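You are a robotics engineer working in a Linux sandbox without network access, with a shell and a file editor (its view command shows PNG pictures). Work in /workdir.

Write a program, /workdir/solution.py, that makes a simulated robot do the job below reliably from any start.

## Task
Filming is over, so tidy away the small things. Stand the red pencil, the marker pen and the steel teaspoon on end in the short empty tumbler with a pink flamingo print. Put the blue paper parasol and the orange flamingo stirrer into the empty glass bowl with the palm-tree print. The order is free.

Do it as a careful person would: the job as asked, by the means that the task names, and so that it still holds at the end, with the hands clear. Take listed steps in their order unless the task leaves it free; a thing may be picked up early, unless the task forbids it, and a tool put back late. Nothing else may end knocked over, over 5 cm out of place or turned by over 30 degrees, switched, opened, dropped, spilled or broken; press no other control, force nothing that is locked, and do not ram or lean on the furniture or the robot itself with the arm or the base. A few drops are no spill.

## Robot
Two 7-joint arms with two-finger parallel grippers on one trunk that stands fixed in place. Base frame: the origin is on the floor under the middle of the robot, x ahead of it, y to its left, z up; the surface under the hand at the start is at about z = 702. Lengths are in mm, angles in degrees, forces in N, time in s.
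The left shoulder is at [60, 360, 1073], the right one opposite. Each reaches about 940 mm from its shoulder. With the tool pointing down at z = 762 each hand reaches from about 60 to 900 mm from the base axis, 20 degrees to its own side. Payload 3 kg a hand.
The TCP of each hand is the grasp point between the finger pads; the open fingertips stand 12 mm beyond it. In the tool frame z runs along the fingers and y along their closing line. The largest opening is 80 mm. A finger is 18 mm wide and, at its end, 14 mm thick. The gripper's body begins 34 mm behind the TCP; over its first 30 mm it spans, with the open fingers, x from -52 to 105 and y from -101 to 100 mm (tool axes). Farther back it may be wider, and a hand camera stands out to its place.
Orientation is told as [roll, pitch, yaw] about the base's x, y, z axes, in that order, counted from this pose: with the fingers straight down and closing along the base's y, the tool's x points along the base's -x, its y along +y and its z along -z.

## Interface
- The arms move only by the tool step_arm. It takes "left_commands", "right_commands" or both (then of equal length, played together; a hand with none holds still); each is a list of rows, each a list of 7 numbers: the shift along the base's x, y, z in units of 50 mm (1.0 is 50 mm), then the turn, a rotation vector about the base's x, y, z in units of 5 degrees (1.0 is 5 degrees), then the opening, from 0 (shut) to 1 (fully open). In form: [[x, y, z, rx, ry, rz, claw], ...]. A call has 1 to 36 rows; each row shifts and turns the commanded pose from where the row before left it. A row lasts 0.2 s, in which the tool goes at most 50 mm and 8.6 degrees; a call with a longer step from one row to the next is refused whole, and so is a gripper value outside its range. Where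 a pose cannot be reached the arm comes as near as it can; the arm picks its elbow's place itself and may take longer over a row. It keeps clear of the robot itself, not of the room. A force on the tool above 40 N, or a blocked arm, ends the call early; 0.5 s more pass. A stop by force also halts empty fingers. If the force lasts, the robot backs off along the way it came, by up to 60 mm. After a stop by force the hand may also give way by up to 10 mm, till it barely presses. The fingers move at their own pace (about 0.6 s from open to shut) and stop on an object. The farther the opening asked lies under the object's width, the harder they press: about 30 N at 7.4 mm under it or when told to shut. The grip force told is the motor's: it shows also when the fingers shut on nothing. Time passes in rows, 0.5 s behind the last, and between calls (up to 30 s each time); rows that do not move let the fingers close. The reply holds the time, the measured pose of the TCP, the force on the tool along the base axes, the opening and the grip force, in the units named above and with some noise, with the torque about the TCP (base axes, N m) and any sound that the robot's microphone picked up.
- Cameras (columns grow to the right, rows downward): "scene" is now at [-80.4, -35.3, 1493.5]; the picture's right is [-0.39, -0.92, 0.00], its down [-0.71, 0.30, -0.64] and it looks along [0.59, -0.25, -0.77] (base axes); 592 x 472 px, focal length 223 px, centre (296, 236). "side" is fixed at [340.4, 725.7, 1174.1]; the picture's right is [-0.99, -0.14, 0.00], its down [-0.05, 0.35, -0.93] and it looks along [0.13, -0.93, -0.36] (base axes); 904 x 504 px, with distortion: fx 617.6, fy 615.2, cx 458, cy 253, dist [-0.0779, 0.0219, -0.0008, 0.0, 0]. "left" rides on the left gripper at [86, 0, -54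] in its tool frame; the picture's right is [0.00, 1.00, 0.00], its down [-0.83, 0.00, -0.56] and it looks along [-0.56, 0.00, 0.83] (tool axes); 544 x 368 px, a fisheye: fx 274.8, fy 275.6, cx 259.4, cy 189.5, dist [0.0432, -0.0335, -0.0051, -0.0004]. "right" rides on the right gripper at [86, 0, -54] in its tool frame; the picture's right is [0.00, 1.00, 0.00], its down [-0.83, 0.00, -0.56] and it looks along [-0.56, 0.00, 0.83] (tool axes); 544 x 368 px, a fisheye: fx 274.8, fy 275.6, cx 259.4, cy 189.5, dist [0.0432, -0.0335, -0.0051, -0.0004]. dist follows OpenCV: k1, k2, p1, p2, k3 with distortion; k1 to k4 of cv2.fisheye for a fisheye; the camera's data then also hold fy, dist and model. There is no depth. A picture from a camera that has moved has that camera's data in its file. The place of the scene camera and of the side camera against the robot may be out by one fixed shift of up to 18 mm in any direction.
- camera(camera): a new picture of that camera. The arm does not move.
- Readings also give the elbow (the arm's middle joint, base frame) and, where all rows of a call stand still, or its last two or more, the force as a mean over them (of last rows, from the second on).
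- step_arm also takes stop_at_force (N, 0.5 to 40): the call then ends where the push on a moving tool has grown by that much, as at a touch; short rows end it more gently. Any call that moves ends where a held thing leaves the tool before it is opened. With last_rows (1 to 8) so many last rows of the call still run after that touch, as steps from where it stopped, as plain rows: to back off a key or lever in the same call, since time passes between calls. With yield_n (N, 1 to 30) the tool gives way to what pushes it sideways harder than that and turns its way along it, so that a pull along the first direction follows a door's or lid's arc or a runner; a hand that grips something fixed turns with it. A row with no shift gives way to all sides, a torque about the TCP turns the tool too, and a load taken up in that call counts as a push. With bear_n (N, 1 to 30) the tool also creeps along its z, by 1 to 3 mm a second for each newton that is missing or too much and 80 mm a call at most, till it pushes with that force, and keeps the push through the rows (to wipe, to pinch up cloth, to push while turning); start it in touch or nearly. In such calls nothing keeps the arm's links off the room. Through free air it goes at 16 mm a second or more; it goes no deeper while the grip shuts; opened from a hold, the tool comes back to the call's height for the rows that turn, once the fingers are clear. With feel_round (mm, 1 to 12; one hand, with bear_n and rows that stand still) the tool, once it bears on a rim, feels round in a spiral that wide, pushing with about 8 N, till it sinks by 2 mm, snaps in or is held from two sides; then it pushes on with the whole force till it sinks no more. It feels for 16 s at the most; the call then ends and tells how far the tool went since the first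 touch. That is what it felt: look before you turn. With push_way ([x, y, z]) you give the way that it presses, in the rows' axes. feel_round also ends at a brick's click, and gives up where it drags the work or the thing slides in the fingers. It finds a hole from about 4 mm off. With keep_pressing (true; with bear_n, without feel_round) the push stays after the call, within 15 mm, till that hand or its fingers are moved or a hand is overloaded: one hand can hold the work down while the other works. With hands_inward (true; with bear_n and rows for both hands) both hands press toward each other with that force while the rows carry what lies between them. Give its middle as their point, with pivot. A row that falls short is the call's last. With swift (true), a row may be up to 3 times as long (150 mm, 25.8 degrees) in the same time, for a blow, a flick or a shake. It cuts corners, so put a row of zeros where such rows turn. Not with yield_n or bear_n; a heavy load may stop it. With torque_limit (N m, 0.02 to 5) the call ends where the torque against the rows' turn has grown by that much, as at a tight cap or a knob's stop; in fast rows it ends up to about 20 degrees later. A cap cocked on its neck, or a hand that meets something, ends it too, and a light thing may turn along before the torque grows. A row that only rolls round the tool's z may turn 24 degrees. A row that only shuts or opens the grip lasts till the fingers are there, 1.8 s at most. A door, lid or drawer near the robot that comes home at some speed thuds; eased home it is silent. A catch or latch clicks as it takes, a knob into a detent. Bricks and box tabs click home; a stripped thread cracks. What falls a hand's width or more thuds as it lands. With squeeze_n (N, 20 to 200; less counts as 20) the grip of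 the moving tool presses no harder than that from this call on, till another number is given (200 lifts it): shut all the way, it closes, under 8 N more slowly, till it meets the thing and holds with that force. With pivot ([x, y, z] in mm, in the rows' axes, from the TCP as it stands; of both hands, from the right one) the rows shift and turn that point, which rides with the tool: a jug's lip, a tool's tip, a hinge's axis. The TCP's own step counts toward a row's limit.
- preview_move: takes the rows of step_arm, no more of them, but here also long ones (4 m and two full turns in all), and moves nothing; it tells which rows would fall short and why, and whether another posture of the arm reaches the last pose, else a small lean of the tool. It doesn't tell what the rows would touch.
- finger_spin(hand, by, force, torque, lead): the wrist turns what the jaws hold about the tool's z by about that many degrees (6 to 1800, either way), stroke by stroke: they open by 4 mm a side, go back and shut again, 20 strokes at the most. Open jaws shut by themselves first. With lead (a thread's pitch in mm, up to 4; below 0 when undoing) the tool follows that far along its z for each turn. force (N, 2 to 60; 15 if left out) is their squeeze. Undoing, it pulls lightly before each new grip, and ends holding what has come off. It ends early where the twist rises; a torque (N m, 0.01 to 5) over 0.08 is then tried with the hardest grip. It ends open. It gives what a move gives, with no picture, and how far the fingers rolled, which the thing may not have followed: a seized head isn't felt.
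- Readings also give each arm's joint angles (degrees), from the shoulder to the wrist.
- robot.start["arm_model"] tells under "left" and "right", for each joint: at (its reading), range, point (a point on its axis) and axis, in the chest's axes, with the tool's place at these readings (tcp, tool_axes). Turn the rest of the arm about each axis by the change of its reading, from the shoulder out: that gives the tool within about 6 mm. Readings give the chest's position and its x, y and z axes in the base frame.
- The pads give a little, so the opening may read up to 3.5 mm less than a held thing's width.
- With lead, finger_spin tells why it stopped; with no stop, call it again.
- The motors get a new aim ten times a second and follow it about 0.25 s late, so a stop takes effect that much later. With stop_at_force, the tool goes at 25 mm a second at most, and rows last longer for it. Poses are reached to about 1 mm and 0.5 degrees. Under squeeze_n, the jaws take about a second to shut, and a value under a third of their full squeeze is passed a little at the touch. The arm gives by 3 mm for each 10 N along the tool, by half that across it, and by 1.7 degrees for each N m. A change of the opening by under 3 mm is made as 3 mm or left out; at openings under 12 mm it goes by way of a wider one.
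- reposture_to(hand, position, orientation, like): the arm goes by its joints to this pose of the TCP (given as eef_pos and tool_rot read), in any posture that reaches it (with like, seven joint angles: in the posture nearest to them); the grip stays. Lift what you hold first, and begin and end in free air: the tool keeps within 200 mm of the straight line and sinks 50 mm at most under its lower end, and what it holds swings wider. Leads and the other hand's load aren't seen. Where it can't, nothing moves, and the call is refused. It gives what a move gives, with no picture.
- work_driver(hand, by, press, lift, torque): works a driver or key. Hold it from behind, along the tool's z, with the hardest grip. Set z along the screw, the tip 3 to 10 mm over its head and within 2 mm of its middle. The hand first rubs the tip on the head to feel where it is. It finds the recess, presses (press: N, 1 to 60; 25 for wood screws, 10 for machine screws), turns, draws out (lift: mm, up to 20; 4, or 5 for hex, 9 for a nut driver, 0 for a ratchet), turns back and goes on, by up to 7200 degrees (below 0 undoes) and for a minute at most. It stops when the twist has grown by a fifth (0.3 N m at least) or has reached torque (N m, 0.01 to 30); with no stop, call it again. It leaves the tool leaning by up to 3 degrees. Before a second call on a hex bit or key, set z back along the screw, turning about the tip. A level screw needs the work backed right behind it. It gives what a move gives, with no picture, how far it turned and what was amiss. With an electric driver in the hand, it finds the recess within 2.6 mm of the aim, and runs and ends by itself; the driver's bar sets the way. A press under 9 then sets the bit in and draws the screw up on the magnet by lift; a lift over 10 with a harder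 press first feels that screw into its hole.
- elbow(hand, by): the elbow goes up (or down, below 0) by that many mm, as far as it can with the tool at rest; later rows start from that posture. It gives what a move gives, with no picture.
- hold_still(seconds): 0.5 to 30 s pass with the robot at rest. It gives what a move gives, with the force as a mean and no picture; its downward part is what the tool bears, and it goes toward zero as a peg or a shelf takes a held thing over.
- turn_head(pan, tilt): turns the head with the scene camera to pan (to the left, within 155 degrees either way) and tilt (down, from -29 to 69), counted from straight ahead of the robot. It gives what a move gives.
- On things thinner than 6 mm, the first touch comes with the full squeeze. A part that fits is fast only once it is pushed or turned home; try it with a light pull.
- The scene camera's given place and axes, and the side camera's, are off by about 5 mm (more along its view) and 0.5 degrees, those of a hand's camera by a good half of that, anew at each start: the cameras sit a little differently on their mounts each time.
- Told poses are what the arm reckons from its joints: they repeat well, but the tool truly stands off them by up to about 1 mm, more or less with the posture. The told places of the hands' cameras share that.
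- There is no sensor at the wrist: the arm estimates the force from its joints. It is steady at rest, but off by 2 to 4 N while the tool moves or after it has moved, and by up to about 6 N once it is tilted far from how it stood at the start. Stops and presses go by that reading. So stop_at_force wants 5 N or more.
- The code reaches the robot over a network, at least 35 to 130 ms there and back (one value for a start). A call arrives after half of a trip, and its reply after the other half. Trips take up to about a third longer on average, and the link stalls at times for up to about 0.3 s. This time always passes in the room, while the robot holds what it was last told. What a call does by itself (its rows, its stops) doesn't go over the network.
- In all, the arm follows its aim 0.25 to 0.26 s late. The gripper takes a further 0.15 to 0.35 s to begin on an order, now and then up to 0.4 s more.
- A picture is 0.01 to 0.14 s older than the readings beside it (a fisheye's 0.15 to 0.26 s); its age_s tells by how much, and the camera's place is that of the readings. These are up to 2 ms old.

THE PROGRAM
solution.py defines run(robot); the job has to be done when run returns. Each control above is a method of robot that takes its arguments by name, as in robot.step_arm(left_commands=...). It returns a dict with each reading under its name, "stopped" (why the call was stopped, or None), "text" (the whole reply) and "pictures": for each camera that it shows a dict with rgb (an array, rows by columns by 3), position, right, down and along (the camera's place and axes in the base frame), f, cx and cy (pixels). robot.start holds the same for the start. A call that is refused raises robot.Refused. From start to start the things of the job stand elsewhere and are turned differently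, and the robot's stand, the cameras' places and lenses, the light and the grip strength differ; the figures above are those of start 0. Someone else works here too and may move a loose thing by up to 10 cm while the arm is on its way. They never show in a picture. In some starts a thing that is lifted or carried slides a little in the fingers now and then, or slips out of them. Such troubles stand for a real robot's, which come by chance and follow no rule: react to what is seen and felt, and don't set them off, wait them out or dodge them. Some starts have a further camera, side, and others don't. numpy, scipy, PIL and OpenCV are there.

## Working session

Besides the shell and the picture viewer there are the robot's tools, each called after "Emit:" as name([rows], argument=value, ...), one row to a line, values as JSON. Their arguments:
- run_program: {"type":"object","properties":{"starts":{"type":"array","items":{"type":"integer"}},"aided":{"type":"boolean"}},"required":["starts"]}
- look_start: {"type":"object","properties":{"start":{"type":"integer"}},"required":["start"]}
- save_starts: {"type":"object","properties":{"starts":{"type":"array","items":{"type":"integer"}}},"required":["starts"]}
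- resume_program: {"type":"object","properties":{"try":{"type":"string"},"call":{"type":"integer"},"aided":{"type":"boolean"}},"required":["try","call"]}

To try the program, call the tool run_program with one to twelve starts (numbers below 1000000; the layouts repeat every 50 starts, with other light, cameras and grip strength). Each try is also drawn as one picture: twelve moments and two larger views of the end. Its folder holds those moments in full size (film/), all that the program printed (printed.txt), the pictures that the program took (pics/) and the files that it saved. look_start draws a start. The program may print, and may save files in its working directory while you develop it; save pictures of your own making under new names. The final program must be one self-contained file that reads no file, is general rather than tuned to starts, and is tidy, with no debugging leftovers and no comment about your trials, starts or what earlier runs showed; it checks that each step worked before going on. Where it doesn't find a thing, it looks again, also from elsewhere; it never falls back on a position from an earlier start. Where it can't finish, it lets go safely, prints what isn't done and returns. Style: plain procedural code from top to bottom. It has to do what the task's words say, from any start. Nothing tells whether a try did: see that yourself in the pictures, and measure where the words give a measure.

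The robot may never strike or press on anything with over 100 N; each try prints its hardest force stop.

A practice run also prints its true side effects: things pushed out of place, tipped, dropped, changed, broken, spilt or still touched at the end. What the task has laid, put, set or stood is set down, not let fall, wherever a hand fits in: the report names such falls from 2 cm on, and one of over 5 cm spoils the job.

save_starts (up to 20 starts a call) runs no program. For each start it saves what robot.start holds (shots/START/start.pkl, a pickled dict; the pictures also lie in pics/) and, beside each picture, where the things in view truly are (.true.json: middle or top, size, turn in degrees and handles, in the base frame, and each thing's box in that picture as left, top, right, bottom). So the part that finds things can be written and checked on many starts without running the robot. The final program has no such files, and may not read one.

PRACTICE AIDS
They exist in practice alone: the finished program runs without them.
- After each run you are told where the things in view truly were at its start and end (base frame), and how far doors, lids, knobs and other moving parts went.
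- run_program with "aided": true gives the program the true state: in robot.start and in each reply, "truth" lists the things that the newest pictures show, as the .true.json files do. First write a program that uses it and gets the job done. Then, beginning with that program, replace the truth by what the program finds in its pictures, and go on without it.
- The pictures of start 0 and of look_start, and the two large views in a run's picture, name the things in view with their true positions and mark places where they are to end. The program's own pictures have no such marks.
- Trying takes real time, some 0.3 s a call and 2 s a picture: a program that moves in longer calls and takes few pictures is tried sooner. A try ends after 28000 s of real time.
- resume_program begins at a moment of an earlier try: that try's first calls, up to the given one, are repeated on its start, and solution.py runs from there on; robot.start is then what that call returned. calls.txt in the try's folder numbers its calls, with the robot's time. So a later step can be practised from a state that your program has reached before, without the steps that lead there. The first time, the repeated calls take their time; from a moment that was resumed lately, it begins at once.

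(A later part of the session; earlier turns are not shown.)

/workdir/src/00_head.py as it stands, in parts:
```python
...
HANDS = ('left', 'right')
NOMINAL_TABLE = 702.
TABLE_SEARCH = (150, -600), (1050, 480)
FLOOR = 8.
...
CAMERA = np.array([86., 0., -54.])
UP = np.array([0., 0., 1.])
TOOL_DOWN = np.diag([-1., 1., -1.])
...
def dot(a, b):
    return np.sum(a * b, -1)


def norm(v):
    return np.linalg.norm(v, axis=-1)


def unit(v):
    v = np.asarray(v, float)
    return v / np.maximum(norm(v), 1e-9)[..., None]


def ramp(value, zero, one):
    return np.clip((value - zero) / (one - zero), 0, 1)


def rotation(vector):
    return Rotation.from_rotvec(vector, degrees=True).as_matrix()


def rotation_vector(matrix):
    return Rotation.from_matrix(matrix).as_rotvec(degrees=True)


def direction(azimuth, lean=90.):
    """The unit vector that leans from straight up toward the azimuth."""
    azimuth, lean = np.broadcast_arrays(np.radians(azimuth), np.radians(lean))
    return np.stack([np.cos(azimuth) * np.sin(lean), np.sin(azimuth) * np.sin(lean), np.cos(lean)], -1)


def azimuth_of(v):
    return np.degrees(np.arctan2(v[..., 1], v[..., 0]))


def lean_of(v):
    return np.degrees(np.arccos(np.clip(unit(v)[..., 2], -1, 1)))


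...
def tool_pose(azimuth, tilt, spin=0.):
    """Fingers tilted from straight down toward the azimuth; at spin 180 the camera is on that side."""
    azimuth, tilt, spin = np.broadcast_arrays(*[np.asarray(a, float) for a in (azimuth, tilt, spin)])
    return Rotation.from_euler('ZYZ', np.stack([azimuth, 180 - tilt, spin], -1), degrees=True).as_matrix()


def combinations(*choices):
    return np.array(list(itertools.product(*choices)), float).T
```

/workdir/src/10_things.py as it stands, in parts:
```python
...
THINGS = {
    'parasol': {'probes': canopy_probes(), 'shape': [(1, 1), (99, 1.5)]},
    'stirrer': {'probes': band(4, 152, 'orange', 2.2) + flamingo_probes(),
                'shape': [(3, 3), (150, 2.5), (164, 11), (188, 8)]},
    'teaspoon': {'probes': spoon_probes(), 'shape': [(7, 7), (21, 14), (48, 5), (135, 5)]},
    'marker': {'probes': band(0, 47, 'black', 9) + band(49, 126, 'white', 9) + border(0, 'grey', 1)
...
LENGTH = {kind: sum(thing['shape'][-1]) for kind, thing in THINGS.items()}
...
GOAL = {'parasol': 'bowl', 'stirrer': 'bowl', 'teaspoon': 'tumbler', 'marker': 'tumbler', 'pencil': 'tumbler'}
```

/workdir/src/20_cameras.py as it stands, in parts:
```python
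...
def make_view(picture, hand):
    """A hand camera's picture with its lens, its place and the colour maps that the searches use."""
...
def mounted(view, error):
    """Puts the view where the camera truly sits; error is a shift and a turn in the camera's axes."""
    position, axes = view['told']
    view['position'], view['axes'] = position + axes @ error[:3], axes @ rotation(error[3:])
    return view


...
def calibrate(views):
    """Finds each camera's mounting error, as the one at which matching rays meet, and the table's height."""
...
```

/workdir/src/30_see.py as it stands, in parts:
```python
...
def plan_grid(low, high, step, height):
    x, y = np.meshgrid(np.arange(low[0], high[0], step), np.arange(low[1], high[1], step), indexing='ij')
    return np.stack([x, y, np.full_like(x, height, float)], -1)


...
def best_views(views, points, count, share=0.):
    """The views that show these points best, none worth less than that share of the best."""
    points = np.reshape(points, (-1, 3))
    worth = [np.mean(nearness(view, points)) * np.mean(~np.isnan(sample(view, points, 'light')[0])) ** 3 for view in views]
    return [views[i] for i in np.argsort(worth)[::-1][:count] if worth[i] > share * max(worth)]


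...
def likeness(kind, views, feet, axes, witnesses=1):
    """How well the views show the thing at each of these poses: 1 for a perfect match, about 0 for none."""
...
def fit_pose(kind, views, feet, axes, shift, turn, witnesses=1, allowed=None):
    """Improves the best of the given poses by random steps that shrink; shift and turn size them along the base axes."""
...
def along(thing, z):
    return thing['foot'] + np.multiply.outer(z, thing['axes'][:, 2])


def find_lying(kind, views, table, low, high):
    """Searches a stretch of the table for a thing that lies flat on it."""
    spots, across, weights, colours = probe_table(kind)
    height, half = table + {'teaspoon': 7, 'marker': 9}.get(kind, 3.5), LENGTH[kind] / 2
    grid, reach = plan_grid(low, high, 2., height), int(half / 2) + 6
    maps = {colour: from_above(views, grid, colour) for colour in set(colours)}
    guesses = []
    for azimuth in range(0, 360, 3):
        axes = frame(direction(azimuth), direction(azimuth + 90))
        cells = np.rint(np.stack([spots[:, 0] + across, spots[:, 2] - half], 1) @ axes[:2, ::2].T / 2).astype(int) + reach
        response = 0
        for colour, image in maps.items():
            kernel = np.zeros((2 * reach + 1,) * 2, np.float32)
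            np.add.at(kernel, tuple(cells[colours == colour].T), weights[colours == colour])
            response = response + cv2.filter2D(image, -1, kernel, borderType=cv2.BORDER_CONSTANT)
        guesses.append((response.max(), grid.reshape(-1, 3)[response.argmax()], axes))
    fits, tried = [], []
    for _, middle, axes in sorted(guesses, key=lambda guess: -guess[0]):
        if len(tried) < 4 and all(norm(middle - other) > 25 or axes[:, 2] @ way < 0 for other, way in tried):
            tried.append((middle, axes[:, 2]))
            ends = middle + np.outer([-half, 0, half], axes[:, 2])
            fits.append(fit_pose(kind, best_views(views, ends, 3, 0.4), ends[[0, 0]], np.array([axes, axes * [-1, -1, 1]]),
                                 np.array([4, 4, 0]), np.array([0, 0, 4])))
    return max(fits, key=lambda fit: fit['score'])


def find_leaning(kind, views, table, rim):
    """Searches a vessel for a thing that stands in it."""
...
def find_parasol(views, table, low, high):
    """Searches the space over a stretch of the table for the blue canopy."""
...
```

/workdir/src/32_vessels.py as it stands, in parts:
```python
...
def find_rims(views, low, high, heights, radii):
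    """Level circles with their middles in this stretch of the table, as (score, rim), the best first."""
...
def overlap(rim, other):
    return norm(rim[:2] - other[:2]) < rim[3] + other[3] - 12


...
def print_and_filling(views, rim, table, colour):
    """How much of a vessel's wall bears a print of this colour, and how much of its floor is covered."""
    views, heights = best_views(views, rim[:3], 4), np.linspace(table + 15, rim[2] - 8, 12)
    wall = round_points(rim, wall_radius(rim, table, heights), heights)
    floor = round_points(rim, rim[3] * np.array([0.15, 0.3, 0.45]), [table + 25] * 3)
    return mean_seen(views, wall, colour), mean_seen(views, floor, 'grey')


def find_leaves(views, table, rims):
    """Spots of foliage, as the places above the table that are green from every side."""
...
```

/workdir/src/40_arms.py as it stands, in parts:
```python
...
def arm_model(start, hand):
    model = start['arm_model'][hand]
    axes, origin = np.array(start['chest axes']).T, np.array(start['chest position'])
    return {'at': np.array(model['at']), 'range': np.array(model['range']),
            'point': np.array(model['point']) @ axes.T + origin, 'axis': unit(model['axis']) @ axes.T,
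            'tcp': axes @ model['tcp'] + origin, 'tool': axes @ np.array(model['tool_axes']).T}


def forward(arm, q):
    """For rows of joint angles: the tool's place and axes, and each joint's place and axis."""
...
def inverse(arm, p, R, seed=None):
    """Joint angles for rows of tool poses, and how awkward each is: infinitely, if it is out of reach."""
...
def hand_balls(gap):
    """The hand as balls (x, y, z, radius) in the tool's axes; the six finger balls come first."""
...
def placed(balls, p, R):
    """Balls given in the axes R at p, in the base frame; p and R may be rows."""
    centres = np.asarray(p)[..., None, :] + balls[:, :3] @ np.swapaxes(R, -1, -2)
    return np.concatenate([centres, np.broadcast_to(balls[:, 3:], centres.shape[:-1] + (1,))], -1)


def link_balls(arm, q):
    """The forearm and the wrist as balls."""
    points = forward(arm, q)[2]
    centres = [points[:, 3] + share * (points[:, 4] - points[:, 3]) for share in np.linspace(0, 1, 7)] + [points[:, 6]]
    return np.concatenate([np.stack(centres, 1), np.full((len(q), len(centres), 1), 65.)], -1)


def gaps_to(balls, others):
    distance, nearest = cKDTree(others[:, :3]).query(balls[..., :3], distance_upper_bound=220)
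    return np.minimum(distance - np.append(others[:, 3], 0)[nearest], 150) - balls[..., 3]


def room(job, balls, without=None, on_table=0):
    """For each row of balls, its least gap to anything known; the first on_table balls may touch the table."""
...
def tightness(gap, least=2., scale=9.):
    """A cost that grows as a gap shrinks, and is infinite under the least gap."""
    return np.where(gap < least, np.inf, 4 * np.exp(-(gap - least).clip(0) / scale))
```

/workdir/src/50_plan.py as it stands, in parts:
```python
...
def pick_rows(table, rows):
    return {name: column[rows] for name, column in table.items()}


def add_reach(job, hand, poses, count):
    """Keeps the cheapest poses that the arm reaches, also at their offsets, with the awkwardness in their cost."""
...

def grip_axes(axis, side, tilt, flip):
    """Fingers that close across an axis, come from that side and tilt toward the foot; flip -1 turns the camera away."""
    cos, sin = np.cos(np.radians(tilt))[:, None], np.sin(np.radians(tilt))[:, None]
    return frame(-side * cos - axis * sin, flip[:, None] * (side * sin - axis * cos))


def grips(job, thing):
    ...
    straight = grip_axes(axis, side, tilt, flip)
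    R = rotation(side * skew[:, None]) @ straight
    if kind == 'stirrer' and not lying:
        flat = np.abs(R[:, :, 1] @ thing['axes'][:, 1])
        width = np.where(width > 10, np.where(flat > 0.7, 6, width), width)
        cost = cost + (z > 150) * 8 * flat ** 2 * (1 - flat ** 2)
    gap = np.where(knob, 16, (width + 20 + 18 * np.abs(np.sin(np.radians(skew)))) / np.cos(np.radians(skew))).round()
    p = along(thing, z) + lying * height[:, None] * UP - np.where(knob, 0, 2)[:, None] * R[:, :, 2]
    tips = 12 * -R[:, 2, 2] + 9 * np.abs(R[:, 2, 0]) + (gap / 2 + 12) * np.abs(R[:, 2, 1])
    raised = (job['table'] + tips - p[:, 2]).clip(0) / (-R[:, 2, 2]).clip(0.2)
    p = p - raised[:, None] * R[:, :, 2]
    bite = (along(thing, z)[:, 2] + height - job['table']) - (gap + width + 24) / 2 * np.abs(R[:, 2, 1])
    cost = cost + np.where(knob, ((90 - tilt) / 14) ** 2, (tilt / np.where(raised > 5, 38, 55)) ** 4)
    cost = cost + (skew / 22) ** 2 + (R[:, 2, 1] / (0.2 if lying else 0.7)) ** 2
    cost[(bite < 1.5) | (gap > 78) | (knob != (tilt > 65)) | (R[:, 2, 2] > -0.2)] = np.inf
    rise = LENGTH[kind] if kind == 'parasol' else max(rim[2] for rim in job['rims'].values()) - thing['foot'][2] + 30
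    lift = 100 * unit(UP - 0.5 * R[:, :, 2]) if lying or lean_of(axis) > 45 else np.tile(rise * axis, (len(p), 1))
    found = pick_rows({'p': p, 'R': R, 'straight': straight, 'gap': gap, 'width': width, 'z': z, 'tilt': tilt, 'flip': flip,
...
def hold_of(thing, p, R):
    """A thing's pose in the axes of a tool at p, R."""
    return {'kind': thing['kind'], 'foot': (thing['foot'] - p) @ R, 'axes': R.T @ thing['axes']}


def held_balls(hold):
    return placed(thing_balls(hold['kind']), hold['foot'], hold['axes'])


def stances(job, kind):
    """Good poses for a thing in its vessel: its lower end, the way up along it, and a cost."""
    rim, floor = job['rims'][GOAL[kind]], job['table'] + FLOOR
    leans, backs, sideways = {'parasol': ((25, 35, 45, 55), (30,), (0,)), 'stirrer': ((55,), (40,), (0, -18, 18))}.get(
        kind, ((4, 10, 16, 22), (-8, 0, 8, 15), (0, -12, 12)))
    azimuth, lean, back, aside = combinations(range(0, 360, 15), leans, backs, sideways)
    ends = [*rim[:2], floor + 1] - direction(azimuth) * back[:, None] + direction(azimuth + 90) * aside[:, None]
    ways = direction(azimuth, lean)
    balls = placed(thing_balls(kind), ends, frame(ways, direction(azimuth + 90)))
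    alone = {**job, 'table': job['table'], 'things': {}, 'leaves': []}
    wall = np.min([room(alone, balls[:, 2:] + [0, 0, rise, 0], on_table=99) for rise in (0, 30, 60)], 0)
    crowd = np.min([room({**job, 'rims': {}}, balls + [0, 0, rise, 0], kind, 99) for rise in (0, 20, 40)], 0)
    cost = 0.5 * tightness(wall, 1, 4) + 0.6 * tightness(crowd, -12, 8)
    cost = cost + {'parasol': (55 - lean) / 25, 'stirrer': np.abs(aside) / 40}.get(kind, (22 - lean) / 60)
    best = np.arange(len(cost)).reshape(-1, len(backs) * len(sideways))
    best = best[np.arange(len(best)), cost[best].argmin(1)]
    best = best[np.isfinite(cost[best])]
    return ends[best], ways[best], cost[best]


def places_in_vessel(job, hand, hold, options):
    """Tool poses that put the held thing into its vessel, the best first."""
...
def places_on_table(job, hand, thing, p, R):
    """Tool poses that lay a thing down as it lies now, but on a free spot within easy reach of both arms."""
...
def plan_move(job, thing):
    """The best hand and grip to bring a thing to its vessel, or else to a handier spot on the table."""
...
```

```bash
cd /workdir && cat >> src/50_plan.py <<'E'


def plan_rake(job, thing):
    """A way to hook shut fingers behind a lying thing that no grip reaches, and to draw it toward a shoulder."""
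    kind, plans = thing['kind'], []
    z, beyond, turn, tilt, spin = combinations(np.linspace(8, LENGTH[kind] - 8, 9), (12, 6, 0), range(-45, 46, 15),
                                               (0, 15, 25, 35, 45), (0, 180))
    for hand in HANDS:
        outward = azimuth_of(along(thing, z) - job['arms'][hand]['point'][0])
        R, radius = tool_pose(outward + turn, tilt, spin), np.interp(z, *np.array(THINGS[kind]['shape']).T)
        p = along(thing, z) + direction(outward + turn) * (beyond * (radius + 7) / 12)[:, None]
        p[:, 2] = job['table'] + fingertip_drop(R, 0)
        stroke = -90 * direction(outward + turn / 2)
        gaps = np.min([room(job, placed(hand_balls(0), p + share * stroke, R), kind, 6) for share in (0, 0.3, 0.6, 1)], 0)
        cost = tightness(gaps, 3) + (12 - beyond) / 8 + 2 * np.abs(direction(outward + turn) @ thing['axes'][:, 2]) ** 2
        found = add_reach(job, hand, {'p': p, 'R': R, 'before': np.tile(60 * UP, (len(p), 1)), 'after': stroke, 'cost': cost}, 2000)
        if len(found['cost']):
            plans.append({**pick_rows(found, 0), 'hand': hand, 'goal': 'nearer'})
    return min(plans, key=lambda plan: plan['cost'], default=None)
E
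python3 - <<'E'
s=open('/workdir/src/50_plan.py').read()
s=s.replace("    tips = 12 * -R[:, 2, 2] + 9 * np.abs(R[:, 2, 0]) + (gap / 2 + 12) * np.abs(R[:, 2, 1])\n    raised = (job['table'] + tips - p[:, 2])","    raised = (job['table'] + fingertip_drop(R, gap) - p[:, 2])")
s=s.replace("def grip_axes(",'''def fingertip_drop(R, gap):
    """How far the lowest corner of the fingers hangs under the TCP."""
    return -12 * R[:, 2, 2] + 9 * np.abs(R[:, 2, 0]) + (gap / 2 + 12) * np.abs(R[:, 2, 1])


def grip_axes(''')
s=s.replace("'parasol': (55 - lean) / 25","'parasol': (55 - lean) / 10")
s=s.replace("alone = {**job, 'table': job['table'], 'things'","alone = {**job, 'things'")
open('/workdir/src/50_plan.py','w').write(s)
E
cat > src/60_move.py <<'E'
# ---------------------------------------------------------------- moving and looking

def pose(job, hand):
    now = job['now']
    return (np.array(now[hand + '_eef_pos'], float),
            Rotation.from_euler('xyz', now[hand + '_tool_rot'], degrees=True).as_matrix() @ TOOL_DOWN)


def joints(job, hand):
    return np.array(job['now'][hand + '_joint angles'], float)


def other(hand):
    return HANDS[1 - HANDS.index(hand)]


def follow(job, hand, path, pace=30., rest=0, **options):
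    """Goes through the poses at pace mm a row; tells whether the tool got to the last one."""
    (p0, R0), rows, claw = pose(job, hand), [], float(job['gap'][hand]) / 80
    for p, R in path:
        shift, turn = p - p0, rotation_vector(R @ R0.T)
        count = int(max(1, np.ceil(norm(shift) / pace), np.ceil(norm(turn) / min(8, pace / 3))))
        rows += [[*map(float, shift / count / 50), *map(float, turn / count / 5), claw]] * count
        p0, R0 = p, R
    rows += [[0] * 6 + [claw]] * rest
    for first in range(0, len(rows), 36):
        job['now'] = job['robot'].step_arm(**{hand + '_commands': rows[first:first + 36]}, **options)
        if job['now']['stopped']:
            note(job, hand, 'STOP', job['now']['stopped'][:110], 'short', (p0 - pose(job, hand)[0]).round(1))
            return False
    p, R = pose(job, hand)
    if norm(p - p0) > 3 or norm(rotation_vector(R @ R0.T)) > 2: note(job, hand, 'OFF', (p - p0).round(1), norm(rotation_vector(R @ R0.T)).round(1), joints(job, hand))
    return norm(p - p0) < 3 and norm(rotation_vector(R @ R0.T)) < 2


def shift(job, hand, by, pace=20., **options):
    p, R = pose(job, hand)
    return follow(job, hand, [(p + by, R)], pace, **options)


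def set_gap(job, hand, gap):
    """Moves the fingers, waits for them, and gives the opening that they reach."""
    job['gap'][hand] = gap
    follow(job, hand, [], rest=5)
    return job['now'][hand + '_finger_gap']


def holding(job, hand):
    """Whether the fingers still stand on the thing that they took."""
    if job['hold'][hand] and job['now'][hand + '_finger_gap'] < max(0.8, 0.15 * job['hold'][hand]['width']):
        job['hold'][hand] = None
    return job['hold'][hand] is not None


def load_balls(job, hand):
    """The hand and what it holds."""
    hold = job['hold'][hand]
    return np.vstack([hand_balls(max(job['gap'][hand], 20))] + ([held_balls(hold)] if hold else []))


def arm_room(job, hand, p, R, q):
    """For rows of poses, the least gap from this arm to the things, and to the other arm less a margin."""
    second = other(hand)
    second = np.vstack([placed(load_balls(job, second), *pose(job, second)),
                        link_balls(job['arms'][second], joints(job, second)[None])[0]])
    balls = np.concatenate([placed(load_balls(job, hand), p, R), link_balls(job['arms'][hand], q)], 1)
    return np.minimum(room(job, balls), gaps_to(balls, second).min(-1) - 30)


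def route(job, hand, p, R, q):
    """Poses that turn all joints evenly to q, raised in the middle as far as it takes to keep clear."""
    arm, q0, (p0, R0), routes = job['arms'][hand], joints(job, hand), pose(job, hand), []
    share = np.linspace(0, 1, int(max(np.abs(q - q0).max() / 6, norm(p - p0) / 35)) + 4)
    angles = q0 + np.outer(share, q - q0)
    even, turns = forward(arm, angles)[:2]
    even += np.outer(1 - share, p0 - even[0]) + np.outer(share, p - even[-1])
    turns[0], turns[-1] = R0, R
    wanted = None
    for height, steep in ((0, 1), (40, 4), (80, 4), (130, 5), (190, 6), (100, 30), (200, 30)):
        path = even + np.outer(height * np.clip(steep * np.minimum(share, 1 - share), 0, 1), UP)
        reached, awkward = inverse(arm, path, turns, angles) if height else (angles, np.zeros(1))
        gaps = arm_room(job, hand, path, turns, reached)
        if wanted is None:
            wanted = np.minimum(30, np.minimum(gaps[0] + 0.1 * norm(path - p0), gaps[-1] + 0.1 * norm(path - p)) - 3)
        routes.append(((wanted - gaps).max().clip(0) + 25 * np.isinf(awkward[1:-1]).any(), list(zip(path[1:], turns[1:]))))
        if routes[-1][0] == 0:
            break
    lack, path = min(routes, key=lambda found: found[0])
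    if lack > 0: note(job, hand, 'route lacks', round(lack, 1))
    return path


def travel(job, hand, p, R, q):
    """Goes through free air to a pose, and tries again from where it is if it falls short."""
    held = holding(job, hand)
    for attempt in range(3):
        if follow(job, hand, route(job, hand, p, R, q), 28 if held else 42, rest=2):
            return holding(job, hand) == held
        if holding(job, hand) != held:
            return False
        if job['now']['stopped']:
            shift(job, hand, 30 * UP)
        elif attempt and pose(job, hand)[0][2] > job['table'] + 230 and not held:
            try:
                job['now'] = job['robot'].reposture_to(hand=hand, position=p.tolist(), like=q.tolist(), orientation=Rotation.from_matrix(
                    R @ TOOL_DOWN).as_euler('xyz', degrees=True).tolist())
            except job['robot'].Refused:
                return False
    return False


def go_to(job, hand, p, R):
    q, awkward = inverse(job['arms'][hand], np.array([p], float), R[None])
    return np.isfinite(awkward[0]) and travel(job, hand, np.array(p, float), R, q[0])


def park(job, hand):
    side = 1 if hand == 'left' else -1
    spot = np.array([380., 560 * side, job['table'] + 380])
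    return norm(pose(job, hand)[0] - spot) < 10 or go_to(job, hand, spot, tool_pose(20 * side, 0))


def photograph(job, hand):
    view = make_view(job['robot'].camera(camera=hand)['pictures'][hand], hand)
    return mounted(view, job['mount'][hand])


def look_at(job, hand, target, distance=240., unlike=(), across=None):
    """A picture of a place from wherever is handy: from another side than the unlike views, and along across."""
    azimuth, lean, stretch, spin = combinations(range(0, 360, 30), (3, 20, 35, 50), (1, 1.3, 1.7), range(0, 360, 60))
    back = direction(azimuth, lean)
    R = tool_pose(azimuth + 180, lean, spin) @ rotation([0, 22, 0])
    p = target + back * (distance * stretch)[:, None] - R @ CAMERA
    cost = 3 * (stretch - 1) + (lean / 55) ** 2 + (lean_of(-R[:, :, 2]) / 55) ** 4 + (norm(p - pose(job, hand)[0]) / 500) ** 2
    for view in unlike:
        cost = cost + 5 * ramp(back @ unit(view['position'] - target), 0.7, 0.95)
    if across is not None:
        cost = cost + 3 * ramp(np.abs(back @ across), 0.55, 0.1)
    found = add_reach(job, hand, {'p': p, 'R': R, 'cost': cost}, 500)
    if len(found['cost']):
        cost = (found['cost'] + np.abs(found['q'] - joints(job, hand)).max(1) / 120
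                + tightness(arm_room(job, hand, found['p'], found['R'], found['q']), 25, 15))
        best = pick_rows(found, cost.argmin())
        if np.isfinite(cost.min()):
            travel(job, hand, best['p'], best['R'], best['q'])
        else: note(job, hand, 'no viewpoint')
    return photograph(job, hand)


def nearer_hand(point):
    return 'left' if point[1] > -60 else 'right'
E
cat > src/70_know.py <<'E'
# ---------------------------------------------------------------- keeping track of the things

def survey(job):
    """Pictures of the whole table from both hands."""
    views = []
    for hand, side in zip(HANDS, (1, -1)):
        park(job, other(hand))
        job['gap'][hand] = 80
        for x, y, height, azimuth, tilt, spin in SURVEY[hand]:
            go_to(job, hand, [x, y, job['table'] + height], tool_pose(azimuth, tilt, spin))
            views.append(photograph(job, hand))
    return views


def map_vessels(job, views):
    """Finds all vessels and foliage, and among the vessels the two that the task names."""
    table = job['table']
    rims = [rim for score, rim in find_rims(views, (250, -560), (980, 380), table + np.arange(66, 125, 4), np.arange(28, 120, 2.))
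            if score > 0.22]
    job['leaves'] = np.c_[(leaves := find_leaves(views, table, rims)), np.full(len(leaves), 28.)]
    job['rims'] = dict(enumerate(rims))
    for name, (radius, height, colour) in VESSELS.items():
        fits = {}
        for key, rim in job['rims'].items():
            if abs(rim[3] - radius) < 6 and abs(rim[2] - table - height) < 10:
                printed, filled = print_and_filling(views, rim, table, colour)
                fits[key] = ramp(printed, 0.003, 0.012) - filled
        if fits and max(fits.values()) > 0.45:
            job['rims'][name] = np.r_[job['rims'].pop(max(fits, key=fits.get))[:2], table + height, radius]
            track_vessel(job, name, best_views(views, job['rims'][name][:3], 4))


def track_vessel(job, name, views):
    """Follows a vessel, and what is in it, to where the views show it; tells whether they do."""
    rim = job['rims'][name]
    found = [(score - norm(new[:2] - rim[:2]) / 2000, new)
             for score, new in find_rims(views, rim[:2] - 115, rim[:2] + 115, [rim[2]], [rim[3] - 0.5 - rim[3] / 85])[:4]
             if not any(overlap(new, rest) for key, rest in job['rims'].items() if key != name)]
    score, new = max(found, key=lambda pair: pair[0], default=(0, rim))
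    moved = np.r_[new[:2] - rim[:2], 0]
    note(job, 'track', name, round(score, 2), moved.round(1), [round(f[0], 2) for f in found])
    if score < (0.15 if norm(moved) < 8 else 0.22):
        return False
    rim[:2] = new[:2]
    for thing in job['things'].values():
        if thing['where'] == name:
            thing['foot'] = thing['foot'] + moved
    return True


def vessel_at(job, point):
    for name, rim in job['rims'].items():
        if norm(point[:2] - rim[:2]) < rim[3] and point[2] < rim[2]:
            return name
    return 'table'


def recognise(job, kind, views, low, high):
    """Finds a thing in a stretch of the table, lying or in a vessel, and keeps its pose; None if it isn't seen."""
    table = job['table']
    if kind == 'parasol':
        fits = [find_parasol(views, table, low, high)]
        fits[0]['where'] = vessel_at(job, along(fits[0], 20))
    else:
        fits = [{**find_leaning(kind, views, table, rim), 'where': name} for name, rim in job['rims'].items()
                if (name in VESSELS or name == 'glass' and kind in ('stirrer', 'straw'))
                and np.all(rim[:2] > np.array(low) - 30) and np.all(rim[:2] < np.array(high) + 30)]
        if kind != 'straw':
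            fits.append({**find_lying(kind, views, table, low, high, job['rims'].values()), 'where': 'table'})
    for fit in fits:
        fit['margin'] = fit['score'] / (SURE[kind] * {'glass': 0.5, 'table': 1}.get(fit['where'], 0.75))
    best = max(fits, key=lambda fit: fit['margin'], default=None)
    note(job, 'recognise', kind, [(f['where'], round(f['score'], 2)) for f in fits], along(best, LENGTH[kind] / 2).round(), best['axes'][:, 2].round(2))
    job['things'].pop(kind, None)
    if best and best['margin'] > 1:
        job['things'][kind] = best
    return job['things'].get(kind)


def map_glass(job, views):
    """Finds the tall glass that the parasol or the stirrer stands in, and what else stands there."""
    spot = along(job['things']['parasol'], 40)
    rims = find_rims(best_views(views, spot, 5), spot - 45, spot + 45, spot[2] + np.arange(10, 65, 3), np.arange(26, 42, 2.))
    job['rims']['glass'] = rims[0][1] if rims else np.r_[spot[:2], spot[2] + 35, 35]
    job['things']['parasol']['where'] = 'glass'
    note(job, 'glass', rims[:1])
    for kind in ('stirrer', 'straw'):
        recognise(job, kind, views, spot[:2] - 40, spot[:2] + 40)


def take_stock(job, views):
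    """Finds the vessels, if need be, and every thing that isn't known."""
    if not all(name in job['rims'] for name in VESSELS):
        map_vessels(job, views)
    for name in VESSELS.keys() & job['rims'].keys():
        track_vessel(job, name, best_views(views, job['rims'][name][:3], 4))
    for kind in GOAL:
        if kind not in job['things']:
            thing = recognise(job, kind, views, *TABLE_SEARCH)
            if kind == 'parasol' and thing and 'glass' not in job['rims'] and thing['foot'][2] > job['table'] + 30:
                map_glass(job, views)


def look_round(job, hand, spot, count, views=()):
    views = list(views)
    for _ in range(count):
        views.append(look_at(job, hand, spot, unlike=views))
    return views


def find_again(job, kind, hand, spot, views=()):
    """Looks for a thing round a spot, from more sides if need be."""
    job['things'].pop(kind, None)
    views = list(views)
    for count, reach in ((2, 130), (3, 130), (4, 230)):
        views = look_round(job, hand, spot, count - len(views), views)
        for name in VESSELS:
            if norm(job['rims'][name][:2] - spot[:2]) < 130:
                track_vessel(job, name, views)
        if recognise(job, kind, views, spot[:2] - reach, spot[:2] + reach):
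            break
    return views


def check_hold(job, hand, views):
    """Measures how the thing sits in the fingers now; gives how far its lower end has strayed."""
    hold, (p, R) = job['hold'][hand], pose(job, hand)
    swing, slide = combinations(np.arange(-45, 46, 1.5), range(-30, 31, 3))
    turns = rotation(np.outer(swing, [0, 1, 0]))
    feet, axes = turns @ (hold['foot'] - 0) + slide[:, None] * (turns @ hold['axes'][:, 2]), turns @ hold['axes']

    def allowed(feet, axes):
        foot, way = (feet - p) @ R, axes[:, :, 2] @ R
        passing = foot - way * dot(foot, way)[:, None]
        expected = hold['foot'] - hold['axes'][:, 2] * (hold['foot'] @ hold['axes'][:, 2])
        return -0.02 * (norm(passing - expected) - 4).clip(0) - 0.5 * np.abs(way[:, 1] - hold['axes'][1, 2]) - 0.002 * norm(foot - hold['foot'])

    fit = fit_pose(hold['kind'], views, p + feet @ R.T, R @ axes, np.full(3, 2), np.full(3, 2), 1, allowed)
    seen = hold_of(fit, p, R)
    ends = np.array([0, LENGTH[hold['kind']]])
    strayed = norm(along(seen, ends) - along(hold, ends)).max()
    before = likeness(hold['kind'], views, (p + R @ hold['foot'])[None], (R @ hold['axes'])[None])[0]
    note(job, 'hold', hold['kind'], 'score %.2f was %.2f' % (fit['score'], before), (along(seen, ends) - along(hold, ends)).round(1).tolist(), 'gap', job['now'][hand + '_finger_gap'])
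    if fit['score'] < max(0.6 * SURE[hold['kind']], before + 0.03):
        return 0
    hold.update(seen)
    return strayed
E
cat > src/80_job.py <<'E'
# ---------------------------------------------------------------- picking up and putting down

def lower(job, hand, p, R, slack):
    """Feels its way to a pose; gives how far short of it something stopped the tool."""
    short = norm(pose(job, hand)[0] - p)
    for _ in range(3):
        before = short
        follow(job, hand, [(p, R)], 3 if short < 25 else 5, stop_at_force=6)
        short = norm(pose(job, hand)[0] - p)
        if short <= slack or before - short < 4:
            break
    return short


def confirm(job, thing, hand):
    """Takes a close look at a thing just before it is gripped; gives it as it is now, or None if it isn't there."""
    kind = thing['kind']
    if thing['where'] == 'table' and kind != 'parasol':
        views = [look_at(job, hand, along(thing, LENGTH[kind] / 2), 220)]
        fit = fit_pose(kind, views, thing['foot'][None], thing['axes'][None], np.array([3, 3, 0]), np.array([0, 0, 3]))
        note(job, 'confirm', kind, round(fit['score'], 2), (along(fit, 70) - along(thing, 70)).round(1))
        if fit['score'] > max(1.2 * SURE[kind], 0.75 * thing['score']) and norm(fit['foot'] - thing['foot']) < 8:
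            thing.update(fit)
            return thing
        find_again(job, kind, hand, along(thing, LENGTH[kind] / 2), views)
        return job['things'].get(kind)
    spot = along(thing, 0.85 * LENGTH[kind])
    views = look_round(job, hand, spot, 3)
    return recognise(job, kind, views, spot[:2] - 110, spot[:2] + 110)


def pick_up(job, thing, plan):
    """Grips a thing and lifts it; tells whether it is in the hand."""
    hand, kind, p, R = plan['hand'], thing['kind'], plan['p'], plan['R']
    job['gap'][hand] = plan['gap']
    q = inverse(job['arms'][hand], (p + plan['before'])[None], R[None], plan['q'])[0][0]
    if not travel(job, hand, p + plan['before'], R, q):
        return False
    there = follow(job, hand, [(p + 0.2 * plan['before'], R)], 14)
    beyond = 3 * UP * plan['touch']
    if there and lower(job, hand, p - beyond, R, 3 + 3 * plan['touch']) < 3 + 4 * plan['touch']:
        note(job, 'at grip', (pose(job, hand)[0] - p).round(1), job['now'][hand + '_contact_force'])
        width = set_gap(job, hand, 0)
        note(job, 'grip', kind, width, 'for', plan['width'])
        if 0.3 * plan['width'] < width < plan['width'] + 5:
            job['hold'][hand] = {**plan['hold'], 'width': width}
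            del job['things'][kind]
            shift(job, hand, 0.15 * plan['after'], 6)
            if holding(job, hand):
                shift(job, hand, 0.85 * plan['after'], 16)
            return holding(job, hand)
        set_gap(job, hand, plan['gap'])
    follow(job, hand, [(p + plan['before'], R)], 14)
    return False


def let_go(job, hand, place):
    """Opens the fingers a little, draws them back and lifts the hand away."""
    set_gap(job, hand, max(14, job['hold'][hand]['width'] + 12))
    job['hold'][hand] = None
    p, R = pose(job, hand)
    follow(job, hand, [(p + place['after'], R), (p + place['after'] + 60 * UP, R)], 14)


def hover_over(job, hand, place):
    p = place['p'] + place['before']
    return travel(job, hand, p, place['R'], inverse(job['arms'][hand], p[None], place['R'][None], place['q'])[0][0])


def put_in_vessel(job, hand):
    """Brings the held thing over its vessel, checks both with the other hand's camera, and sets the thing down inside."""
    hold = job['hold'][hand]
    kind, name, views, checked = hold['kind'], GOAL[hold['kind']], [], None
    for _ in range(7):
        places = places_in_vessel(job, hand, hold, stances(job, kind))
        if not len(places['cost']):
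            break
        change = np.abs(places['q'] - checked['q']).max(1) if checked else np.zeros(len(places['cost']))
        best = np.argmin(places['cost'] + (change / 8).clip(0, 3))
        place = pick_rows(places, best)
        note(job, 'place', kind, 'cost %.1f tilt %d az %d change %d' % (place['cost'], lean_of(-place['R'][:, 2]), azimuth_of(place['R'][:, 2]), change[best]), place['q'].round())
        if not hover_over(job, hand, place):
            if not holding(job, hand):
                break
            continue
        if checked and change[best] < 12:
            follow(job, hand, [(place['p'] + place['before'] - 22 * UP, place['R'])], 12)
            short = lower(job, hand, place['p'], place['R'], 15)
            note(job, 'lowered, short', round(short, 1))
            if not holding(job, hand):
                break
            if short < 18:
                let_go(job, hand, place)
                break
            follow(job, hand, [(place['p'] + place['before'], place['R'])], 14)
        rim = job['rims'][name]
        views = [look_at(job, other(hand), rim[:3] + 45 * UP, 340, across=place['R'][:, 1])]
        track_vessel(job, name, views)
        check_hold(job, hand, views + [photograph(job, hand)])
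        checked = place
    return views


def put_on_table(job, hand, thing, p, R):
    """Lays the held thing, which was gripped at p, R, on a free spot; gives the spot."""
    places = places_on_table(job, hand, thing, p, R)
    if len(places['cost']) and hover_over(job, hand, place := pick_rows(places, 0)):
        follow(job, hand, [(place['p'] + 25 * UP, place['R'])], 16)
        lower(job, hand, place['p'], place['R'], 5)
        if holding(job, hand):
            let_go(job, hand, place)


def rake(job, plan):
    hand, p, R = plan['hand'], plan['p'], plan['R']
    job['gap'][hand] = 0
    if hover_over(job, hand, plan) and follow(job, hand, [(p + 20 * UP, R)], 14):
        if lower(job, hand, p - 2 * UP, R, 8) < 16:
            shift(job, hand, plan['after'] + 0.7 * UP, 6)
        shift(job, hand, 90 * UP)


def move_once(job, kind):
    """One attempt to bring a thing nearer to its goal; afterward the thing is looked for where it should be."""
    thing = job['things'][kind]
    plan = plan_move(job, thing) or thing['where'] == 'table' and plan_rake(job, thing)
    if not plan:
        note(job, 'no plan', kind)
        hand = nearer_hand(thing['foot'])
        park(job, other(hand))
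        find_again(job, kind, hand, along(thing, LENGTH[kind] / 2))
        return
    hand, was = plan['hand'], dict(thing)
    note(job, 'PLAN', kind, hand, plan['goal'], *['%s %.1f' % (k, plan[k]) for k in ('cost', 'total', 'z', 'tilt', 'flip', 'gap') if k in plan])
    park(job, other(hand))
    thing = confirm(job, thing, hand)
    ends = np.array([0.5, 1]) * LENGTH[kind]
    if not thing or norm(along(thing, ends) - along(was, ends)).max() > 10:
        return
    turn = rotation(np.degrees(np.cross(was['axes'][:, 2], thing['axes'][:, 2])))
    pivot = plan.get('z', LENGTH[kind] / 2)
    plan.update(p=along(thing, pivot) + turn @ (plan['p'] - along(was, pivot)), R=turn @ plan['R'], after=turn @ plan['after'])
    spot, views = along(thing, LENGTH[kind] / 2), []
    if plan['goal'] == 'nearer':
        rake(job, plan)
        spot = spot + plan['after'] / 2
    elif pick_up(job, thing, plan):
        hold = job['hold'][hand]
        if plan['goal'] != 'table':
            put_in_vessel(job, hand)
        if holding(job, hand):
            park(job, other(hand))
            job['shifts'][kind] += 1
            put_on_table(job, hand, thing, plan['p'], plan['straight'])
        p, R = pose(job, hand)
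        spot = p + R @ (along(hold, LENGTH[kind] / 2) + [0, 0, 50])
        spot[2] = job['table'] + 40
        if norm(spot[:2] - job['rims'][GOAL[kind]][:2]) < 120:
            spot = job['rims'][GOAL[kind]][:3] - 15 * UP
            views = [photograph(job, other(hand))] if len(best_views([photograph(job, other(hand))], spot, 1)) else []
    park(job, other(hand))
    views = find_again(job, kind, hand, spot, views)
    for rest in [k for k, t in job['things'].items() if k != kind and t['where'] == GOAL[kind] and len(best_views(views, t['foot'], 2)) > 1]:
        old = job['things'][rest]
        if not recognise(job, rest, views, spot[:2] - 60, spot[:2] + 60):
            job['things'][rest] = old


def is_done(job, kind):
    return kind in job['things'] and job['things'][kind]['where'] == GOAL[kind]


def tidy(job):
    views = survey(job)
    job['mount'], job['table'] = calibrate(views + [make_view(job['robot'].start['pictures'][hand], hand) for hand in HANDS])
    for _ in range(4):
        take_stock(job, views)
        if 'on_table' not in job and len(job['rims']) > 2:
            job['on_table'] = Delaunay([rim[:2] for rim in job['rims'].values()] + [along(t, 70)[:2] for t in job['things'].values()])
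        for kind in GOAL:
            for _ in range(6):
                if kind in job['things'] and not is_done(job, kind) and all(name in job['rims'] for name in VESSELS):
                    move_once(job, kind)
        if all(is_done(job, kind) for kind in GOAL):
            break
        views = survey(job)


def run(robot):
    warnings.simplefilter('ignore')
    job = {'robot': robot, 'now': robot.start, 'arms': {hand: arm_model(robot.start, hand) for hand in HANDS},
           'gap': dict.fromkeys(HANDS, 80), 'hold': dict.fromkeys(HANDS), 'mount': dict.fromkeys(HANDS, np.zeros(6)),
           'table': NOMINAL_TABLE, 'rims': {}, 'things': {}, 'leaves': [], 'shifts': dict.fromkeys(GOAL, 0)}
    tidy(job)
    for hand in HANDS:
        park(job, hand)
    left = [kind for kind in GOAL if not is_done(job, kind)]
    print('Not done: ' + ', '.join(f'the {kind} is not in the {GOAL[kind]}' for kind in left) if left else 'All put away.')
E
cat > src/90_debug.py <<'E'
import time as _time
_T0 = _time.time()
def note(job, *words):
    print('%4.0f' % job['now']['t'] if 'now' in job else '', *words)
E
python3 - <<'E'
s=open('/workdir/src/10_things.py').read()
s+='''SURE = {'parasol': 0.4, 'stirrer': 0.36, 'teaspoon': 0.42, 'marker': 0.5, 'pencil': 0.36, 'straw': 0.8}

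# The task's vessels: rim radius, height and the colour of the print.
VESSELS = {'tumbler': (35.5, 85, 'pink'), 'bowl': (85, 81, 'green')}

# Poses from which the hands see the whole table: x, y, height over it, azimuth, tilt, spin.
SURVEY = {'left': [(340, 150, 310, 0, -25, 0), (520, 90, 310, 0, -20, 0), (600, 140, 320, 0, 0, 90),
                   (740, 220, 310, 0, 30, 180), (760, 70, 310, -15, 35, 180)],
          'right': [(340, -230, 310, 0, -25, 0), (520, -170, 310, 0, -20, 0), (600, -140, 320, 0, 0, 90),
                    (740, -300, 310, 0, 30, 180), (760, -150, 310, 15, 35, 180)]}
'''
open('/workdir/src/10_things.py','w').write(s)
s=open('/workdir/src/30_see.py').read()
s=s.replace("def find_lying(kind, views, table, low, high):","def find_lying(kind, views, table, low, high, rims=()):")
s=s.replace("    guesses = []\n    for azimuth in range(0, 360, 3):","    free = np.all([norm(grid[..., :2] - rim[:2]) > 0.8 * rim[3] for rim in rims], 0)\n    guesses = []\n    for azimuth in range(0, 360, 3):")
s=s.replace("cv2.filter2D(image, -1, kernel, borderType=cv2.BORDER_CONSTANT)","cv2.filter2D(image, -1, kernel, borderType=cv2.BORDER_CONSTANT) * free")
s=s.replace("grid, reach = plan_grid(low, high, 2., height), int(half / 2) + 6","grid, reach = plan_grid(np.subtract(low, 50), np.add(high, 50), 2., height), int(half / 2) + 6")
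open('/workdir/src/30_see.py','w').write(s)
s=open('/workdir/src/00_head.py').read()
s=s.replace("TABLE_SEARCH = (150, -600), (1050, 480)","TABLE_SEARCH = (200, -520), (1000, 420)")
open('/workdir/src/00_head.py','w').write(s)
E
cat > dev/build.py <<'E'
import glob,sys,re
final='final' in sys.argv
parts=[open(f).read().strip('\n') for f in sorted(glob.glob('/workdir/src/*.py')) if not(final and 'debug' in f)]
s='\n\n\n'.join(parts)+'\n'
if final: s=''.join(l for l in s.splitlines(True) if 'note(job' not in l)
compile(s,'solution.py','exec');open('/workdir/solution.py','w').write(s);print(len(s.splitlines()),'lines')
E
python3 dev/build.py
```

```text
1275 lines
```

Emit:
run_program(starts=[1])

```text
start 1: the program ran to its end; ended at 619 s after 219 calls; force stops 0; side effects: stirrer is still touched; picture: runs/009_start1/film.png
truly, at the start (base frame, mm): pencil middle [579.0, 120.0, 706.0], turned -91.0 degrees; flamingo tumbler middle [645.0, -84.0, 745.0], turned 131.0 degrees; marker pen middle [437.0, 36.0, 711.0], turned -105.0 degrees; teaspoon middle [780.0, 99.0, 709.0], turned -7.0 degrees; paper cocktail parasol middle [871.0, 19.0, 830.0], turned -85.0 degrees; medium palm-print bowl middle [625.0, -275.0, 742.0], turned -85.0 degrees; flamingo stirrer middle [888.0, 29.0, 808.0], turned -89.0 degrees; big palm-print bowl middle [850.0, -206.0, 758.0], turned -90.0 degrees; palm-print tumbler middle [470.0, -350.0, 745.0], turned -90.0 degrees; potted climbing plant middle [740.0, -470.0, 815.0], turned -90.0 degrees; spotted paper straw middle [892.0, 15.0, 825.0], turned -88.0 degrees; small nursery pot middle [545.0, -520.0, 744.0], turned -90.0 degrees; small flamingo bowl middle [330.0, -340.0, 738.0], turned -90.0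 degrees; flamingo tumbler middle [929.0, -360.0, 745.0], turned -90.0 degrees; tall flamingo glass middle [879.0, 20.0, 782.0], turned -90.0 degrees; small palm-print bowl middle [310.0, -180.0, 738.0], turned -90.0 degrees
truly, at the end (base frame, mm): pencil middle [669.0, -97.0, 784.0], turned 180.0 degrees; flamingo tumbler middle [645.0, -84.0, 745.0], turned 131.0 degrees; marker pen middle [635.0, -75.0, 772.0], turned -39.0 degrees; teaspoon middle [645.0, -59.0, 773.0], turned -48.0 degrees; paper cocktail parasol middle [629.0, -273.0, 725.0], turned 46.0 degrees; medium palm-print bowl middle [625.0, -275.0, 742.0], turned -85.0 degrees; flamingo stirrer middle [317.0, 539.0, 1046.0], turned 16.0 degrees; flour scoop middle [380.0, -570.0, 723.0], turned -90.0 degrees; small nursery pot middle [545.0, -520.0, 744.0], turned -90.0 degrees; wooden spoon middle [250.0, -570.0, 710.0], turned -90.0 degrees; small flamingo bowl middle [330.0, -340.0, 738.0], turned -90.0 degrees; palm-print tumbler middle [470.0, -350.0, 745.0], turned -90.0 degrees; potted tradescantia middle [316.0, -862.0, 863.0], turned -90.0 degrees; kitchen scale tare button middle [499.0, -780.0, 721.0], slid to -0.0 (shut 0.0, open 2.0)
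truly, parts that move: kitchen scale tare button slides from 0 (shut) to 2 (open) mm: -0 at the start, -0 to -0 on the way, -0 at the end; left table drawer slides from 0 (shut) to 300 (open) mm: 0 at the start, 0 to 0 on the way, 0 at the end; pull-out reading board slides from 0 (shut) to 150 (open) mm: 150 at the start, 150 to 150 on the way, 150 at the end
er cost 0.6 total 3.8 z 138.0 tilt 12.0 flip -1.0 gap 27.0
 398 confirm pencil 1.0 [0.8 1.8 0. ]
 408 left STOP stopped in row 5 (left hand): the force on the tool changed by as much as was asked; the commanded pose now li short [-0.3 -0.4 -3.2]
 408 at grip [0.3 0.4 0.2] [0.0, -0.9, 1.1]
 410 grip pencil 5.9 for 7.4
 412 place pencil cost 3.2 tilt 66 az 43 change 0 [ 60.  65. -15.  63. -55.  74. -69.]
 424 track tumbler 0.3 [ 1.3 -0.8  0. ] [np.float64(0.3), np.float64(0.11), np.float64(0.05), np.float64(0.04)]
 424 hold pencil score 0.16 was 0.13 [[-0.7, 0.5, 0.4], [-0.8, -0.2, 0.1]] gap 5.5
 424 place pencil cost 3.2 tilt 66 az 43 change 0 [ 60.  65. -15.  62. -55.  74. -69.]
 433 lowered, short 1.9
 446 track tumbler 0.2 [-1.   0.6  0. ] [np.float64(0.2)]
 446 recognise pencil [('tumbler', 0.62), ('table', 0.85)] [ 697. -106.  706.] [ 0.99 -0.11  0.  ]
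 446 recognise marker [('tumbler', 0.44), ('table', 0.48)] [637. -75. 781.] [-0.38  0.22  0.9 ]
 446 recognise teaspoon [('tumbler', 0.2), ('table', 0.57)] [638. -45. 709.] [-0.44  0.9   0.  ]
 446 no plan pencil
 468 track tumbler 0.38 [-0.6  0.7  0. ] [np.float64(0.38), np.float64(0.1), np.float64(0.06)]
 468 recognise pencil [('tumbler', 0.71), ('table', 0.74)] [667. -98. 783.] [0.54 0.   0.84]
 531 track bowl 0.3 [ 0.8 -1.   0. ] [np.float64(0.3)]
 531 track tumbler 0.33 [ 1.2 -0.9  0. ] [np.float64(0.33)]
 531 PLAN stirrer left bowl cost 4.5 total 6.6 z 164.5 tilt 35.0 flip 1.0 gap 40.0
 560 recognise stirrer [('glass', 0.39), ('table', 0.0)] [886.  26. 811.] [0.03 0.27 0.96]
 560 PLAN stirrer left bowl cost 4.4 total 6.5 z 164.5 tilt 35.0 flip 1.0 gap 40.0
 575 recognise stirrer [('glass', 0.51), ('table', 0.0)] [891.  33. 811.] [-0.02  0.14  0.99]
 582 at grip [-0.8 -0.1 -0.1] [-0.3, -0.4, -0.1]
 584 grip stirrer 17.4 for 20.0
 588 place stirrer cost 2.1 tilt 0 az -29 change 0 [  51.   59.   -0.   66.   -0.   55. -159.]
 599 track bowl 0.42 [-1.2  2.7  0. ] [np.float64(0.42)]
 599 recognise stirrer [('bowl', 0.51), ('table', 0.34)] [ 600. -261.  816.] [0.04 0.05 1.  ]
 599 recognise parasol [('bowl', 0.39)] [ 639. -271.  716.] [-0.5   0.84  0.21]
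 599 PLAN teaspoon left tumbler cost 2.4 total 7.3 z 126.0 tilt 25.0 flip -1.0 gap 30.0
 609 confirm teaspoon 0.34 [-19.1  10.2   0. ]
 613 track tumbler 0.31 [-0.7  0.7  0. ] [np.float64(0.31), np.float64(0.09), np.float64(0.09), np.float64(0.08)]
 613 recognise teaspoon [('tumbler', 0.47), ('table', 0.3)] [619. -71. 780.] [0.1  0.12 0.99]
All put away.
```

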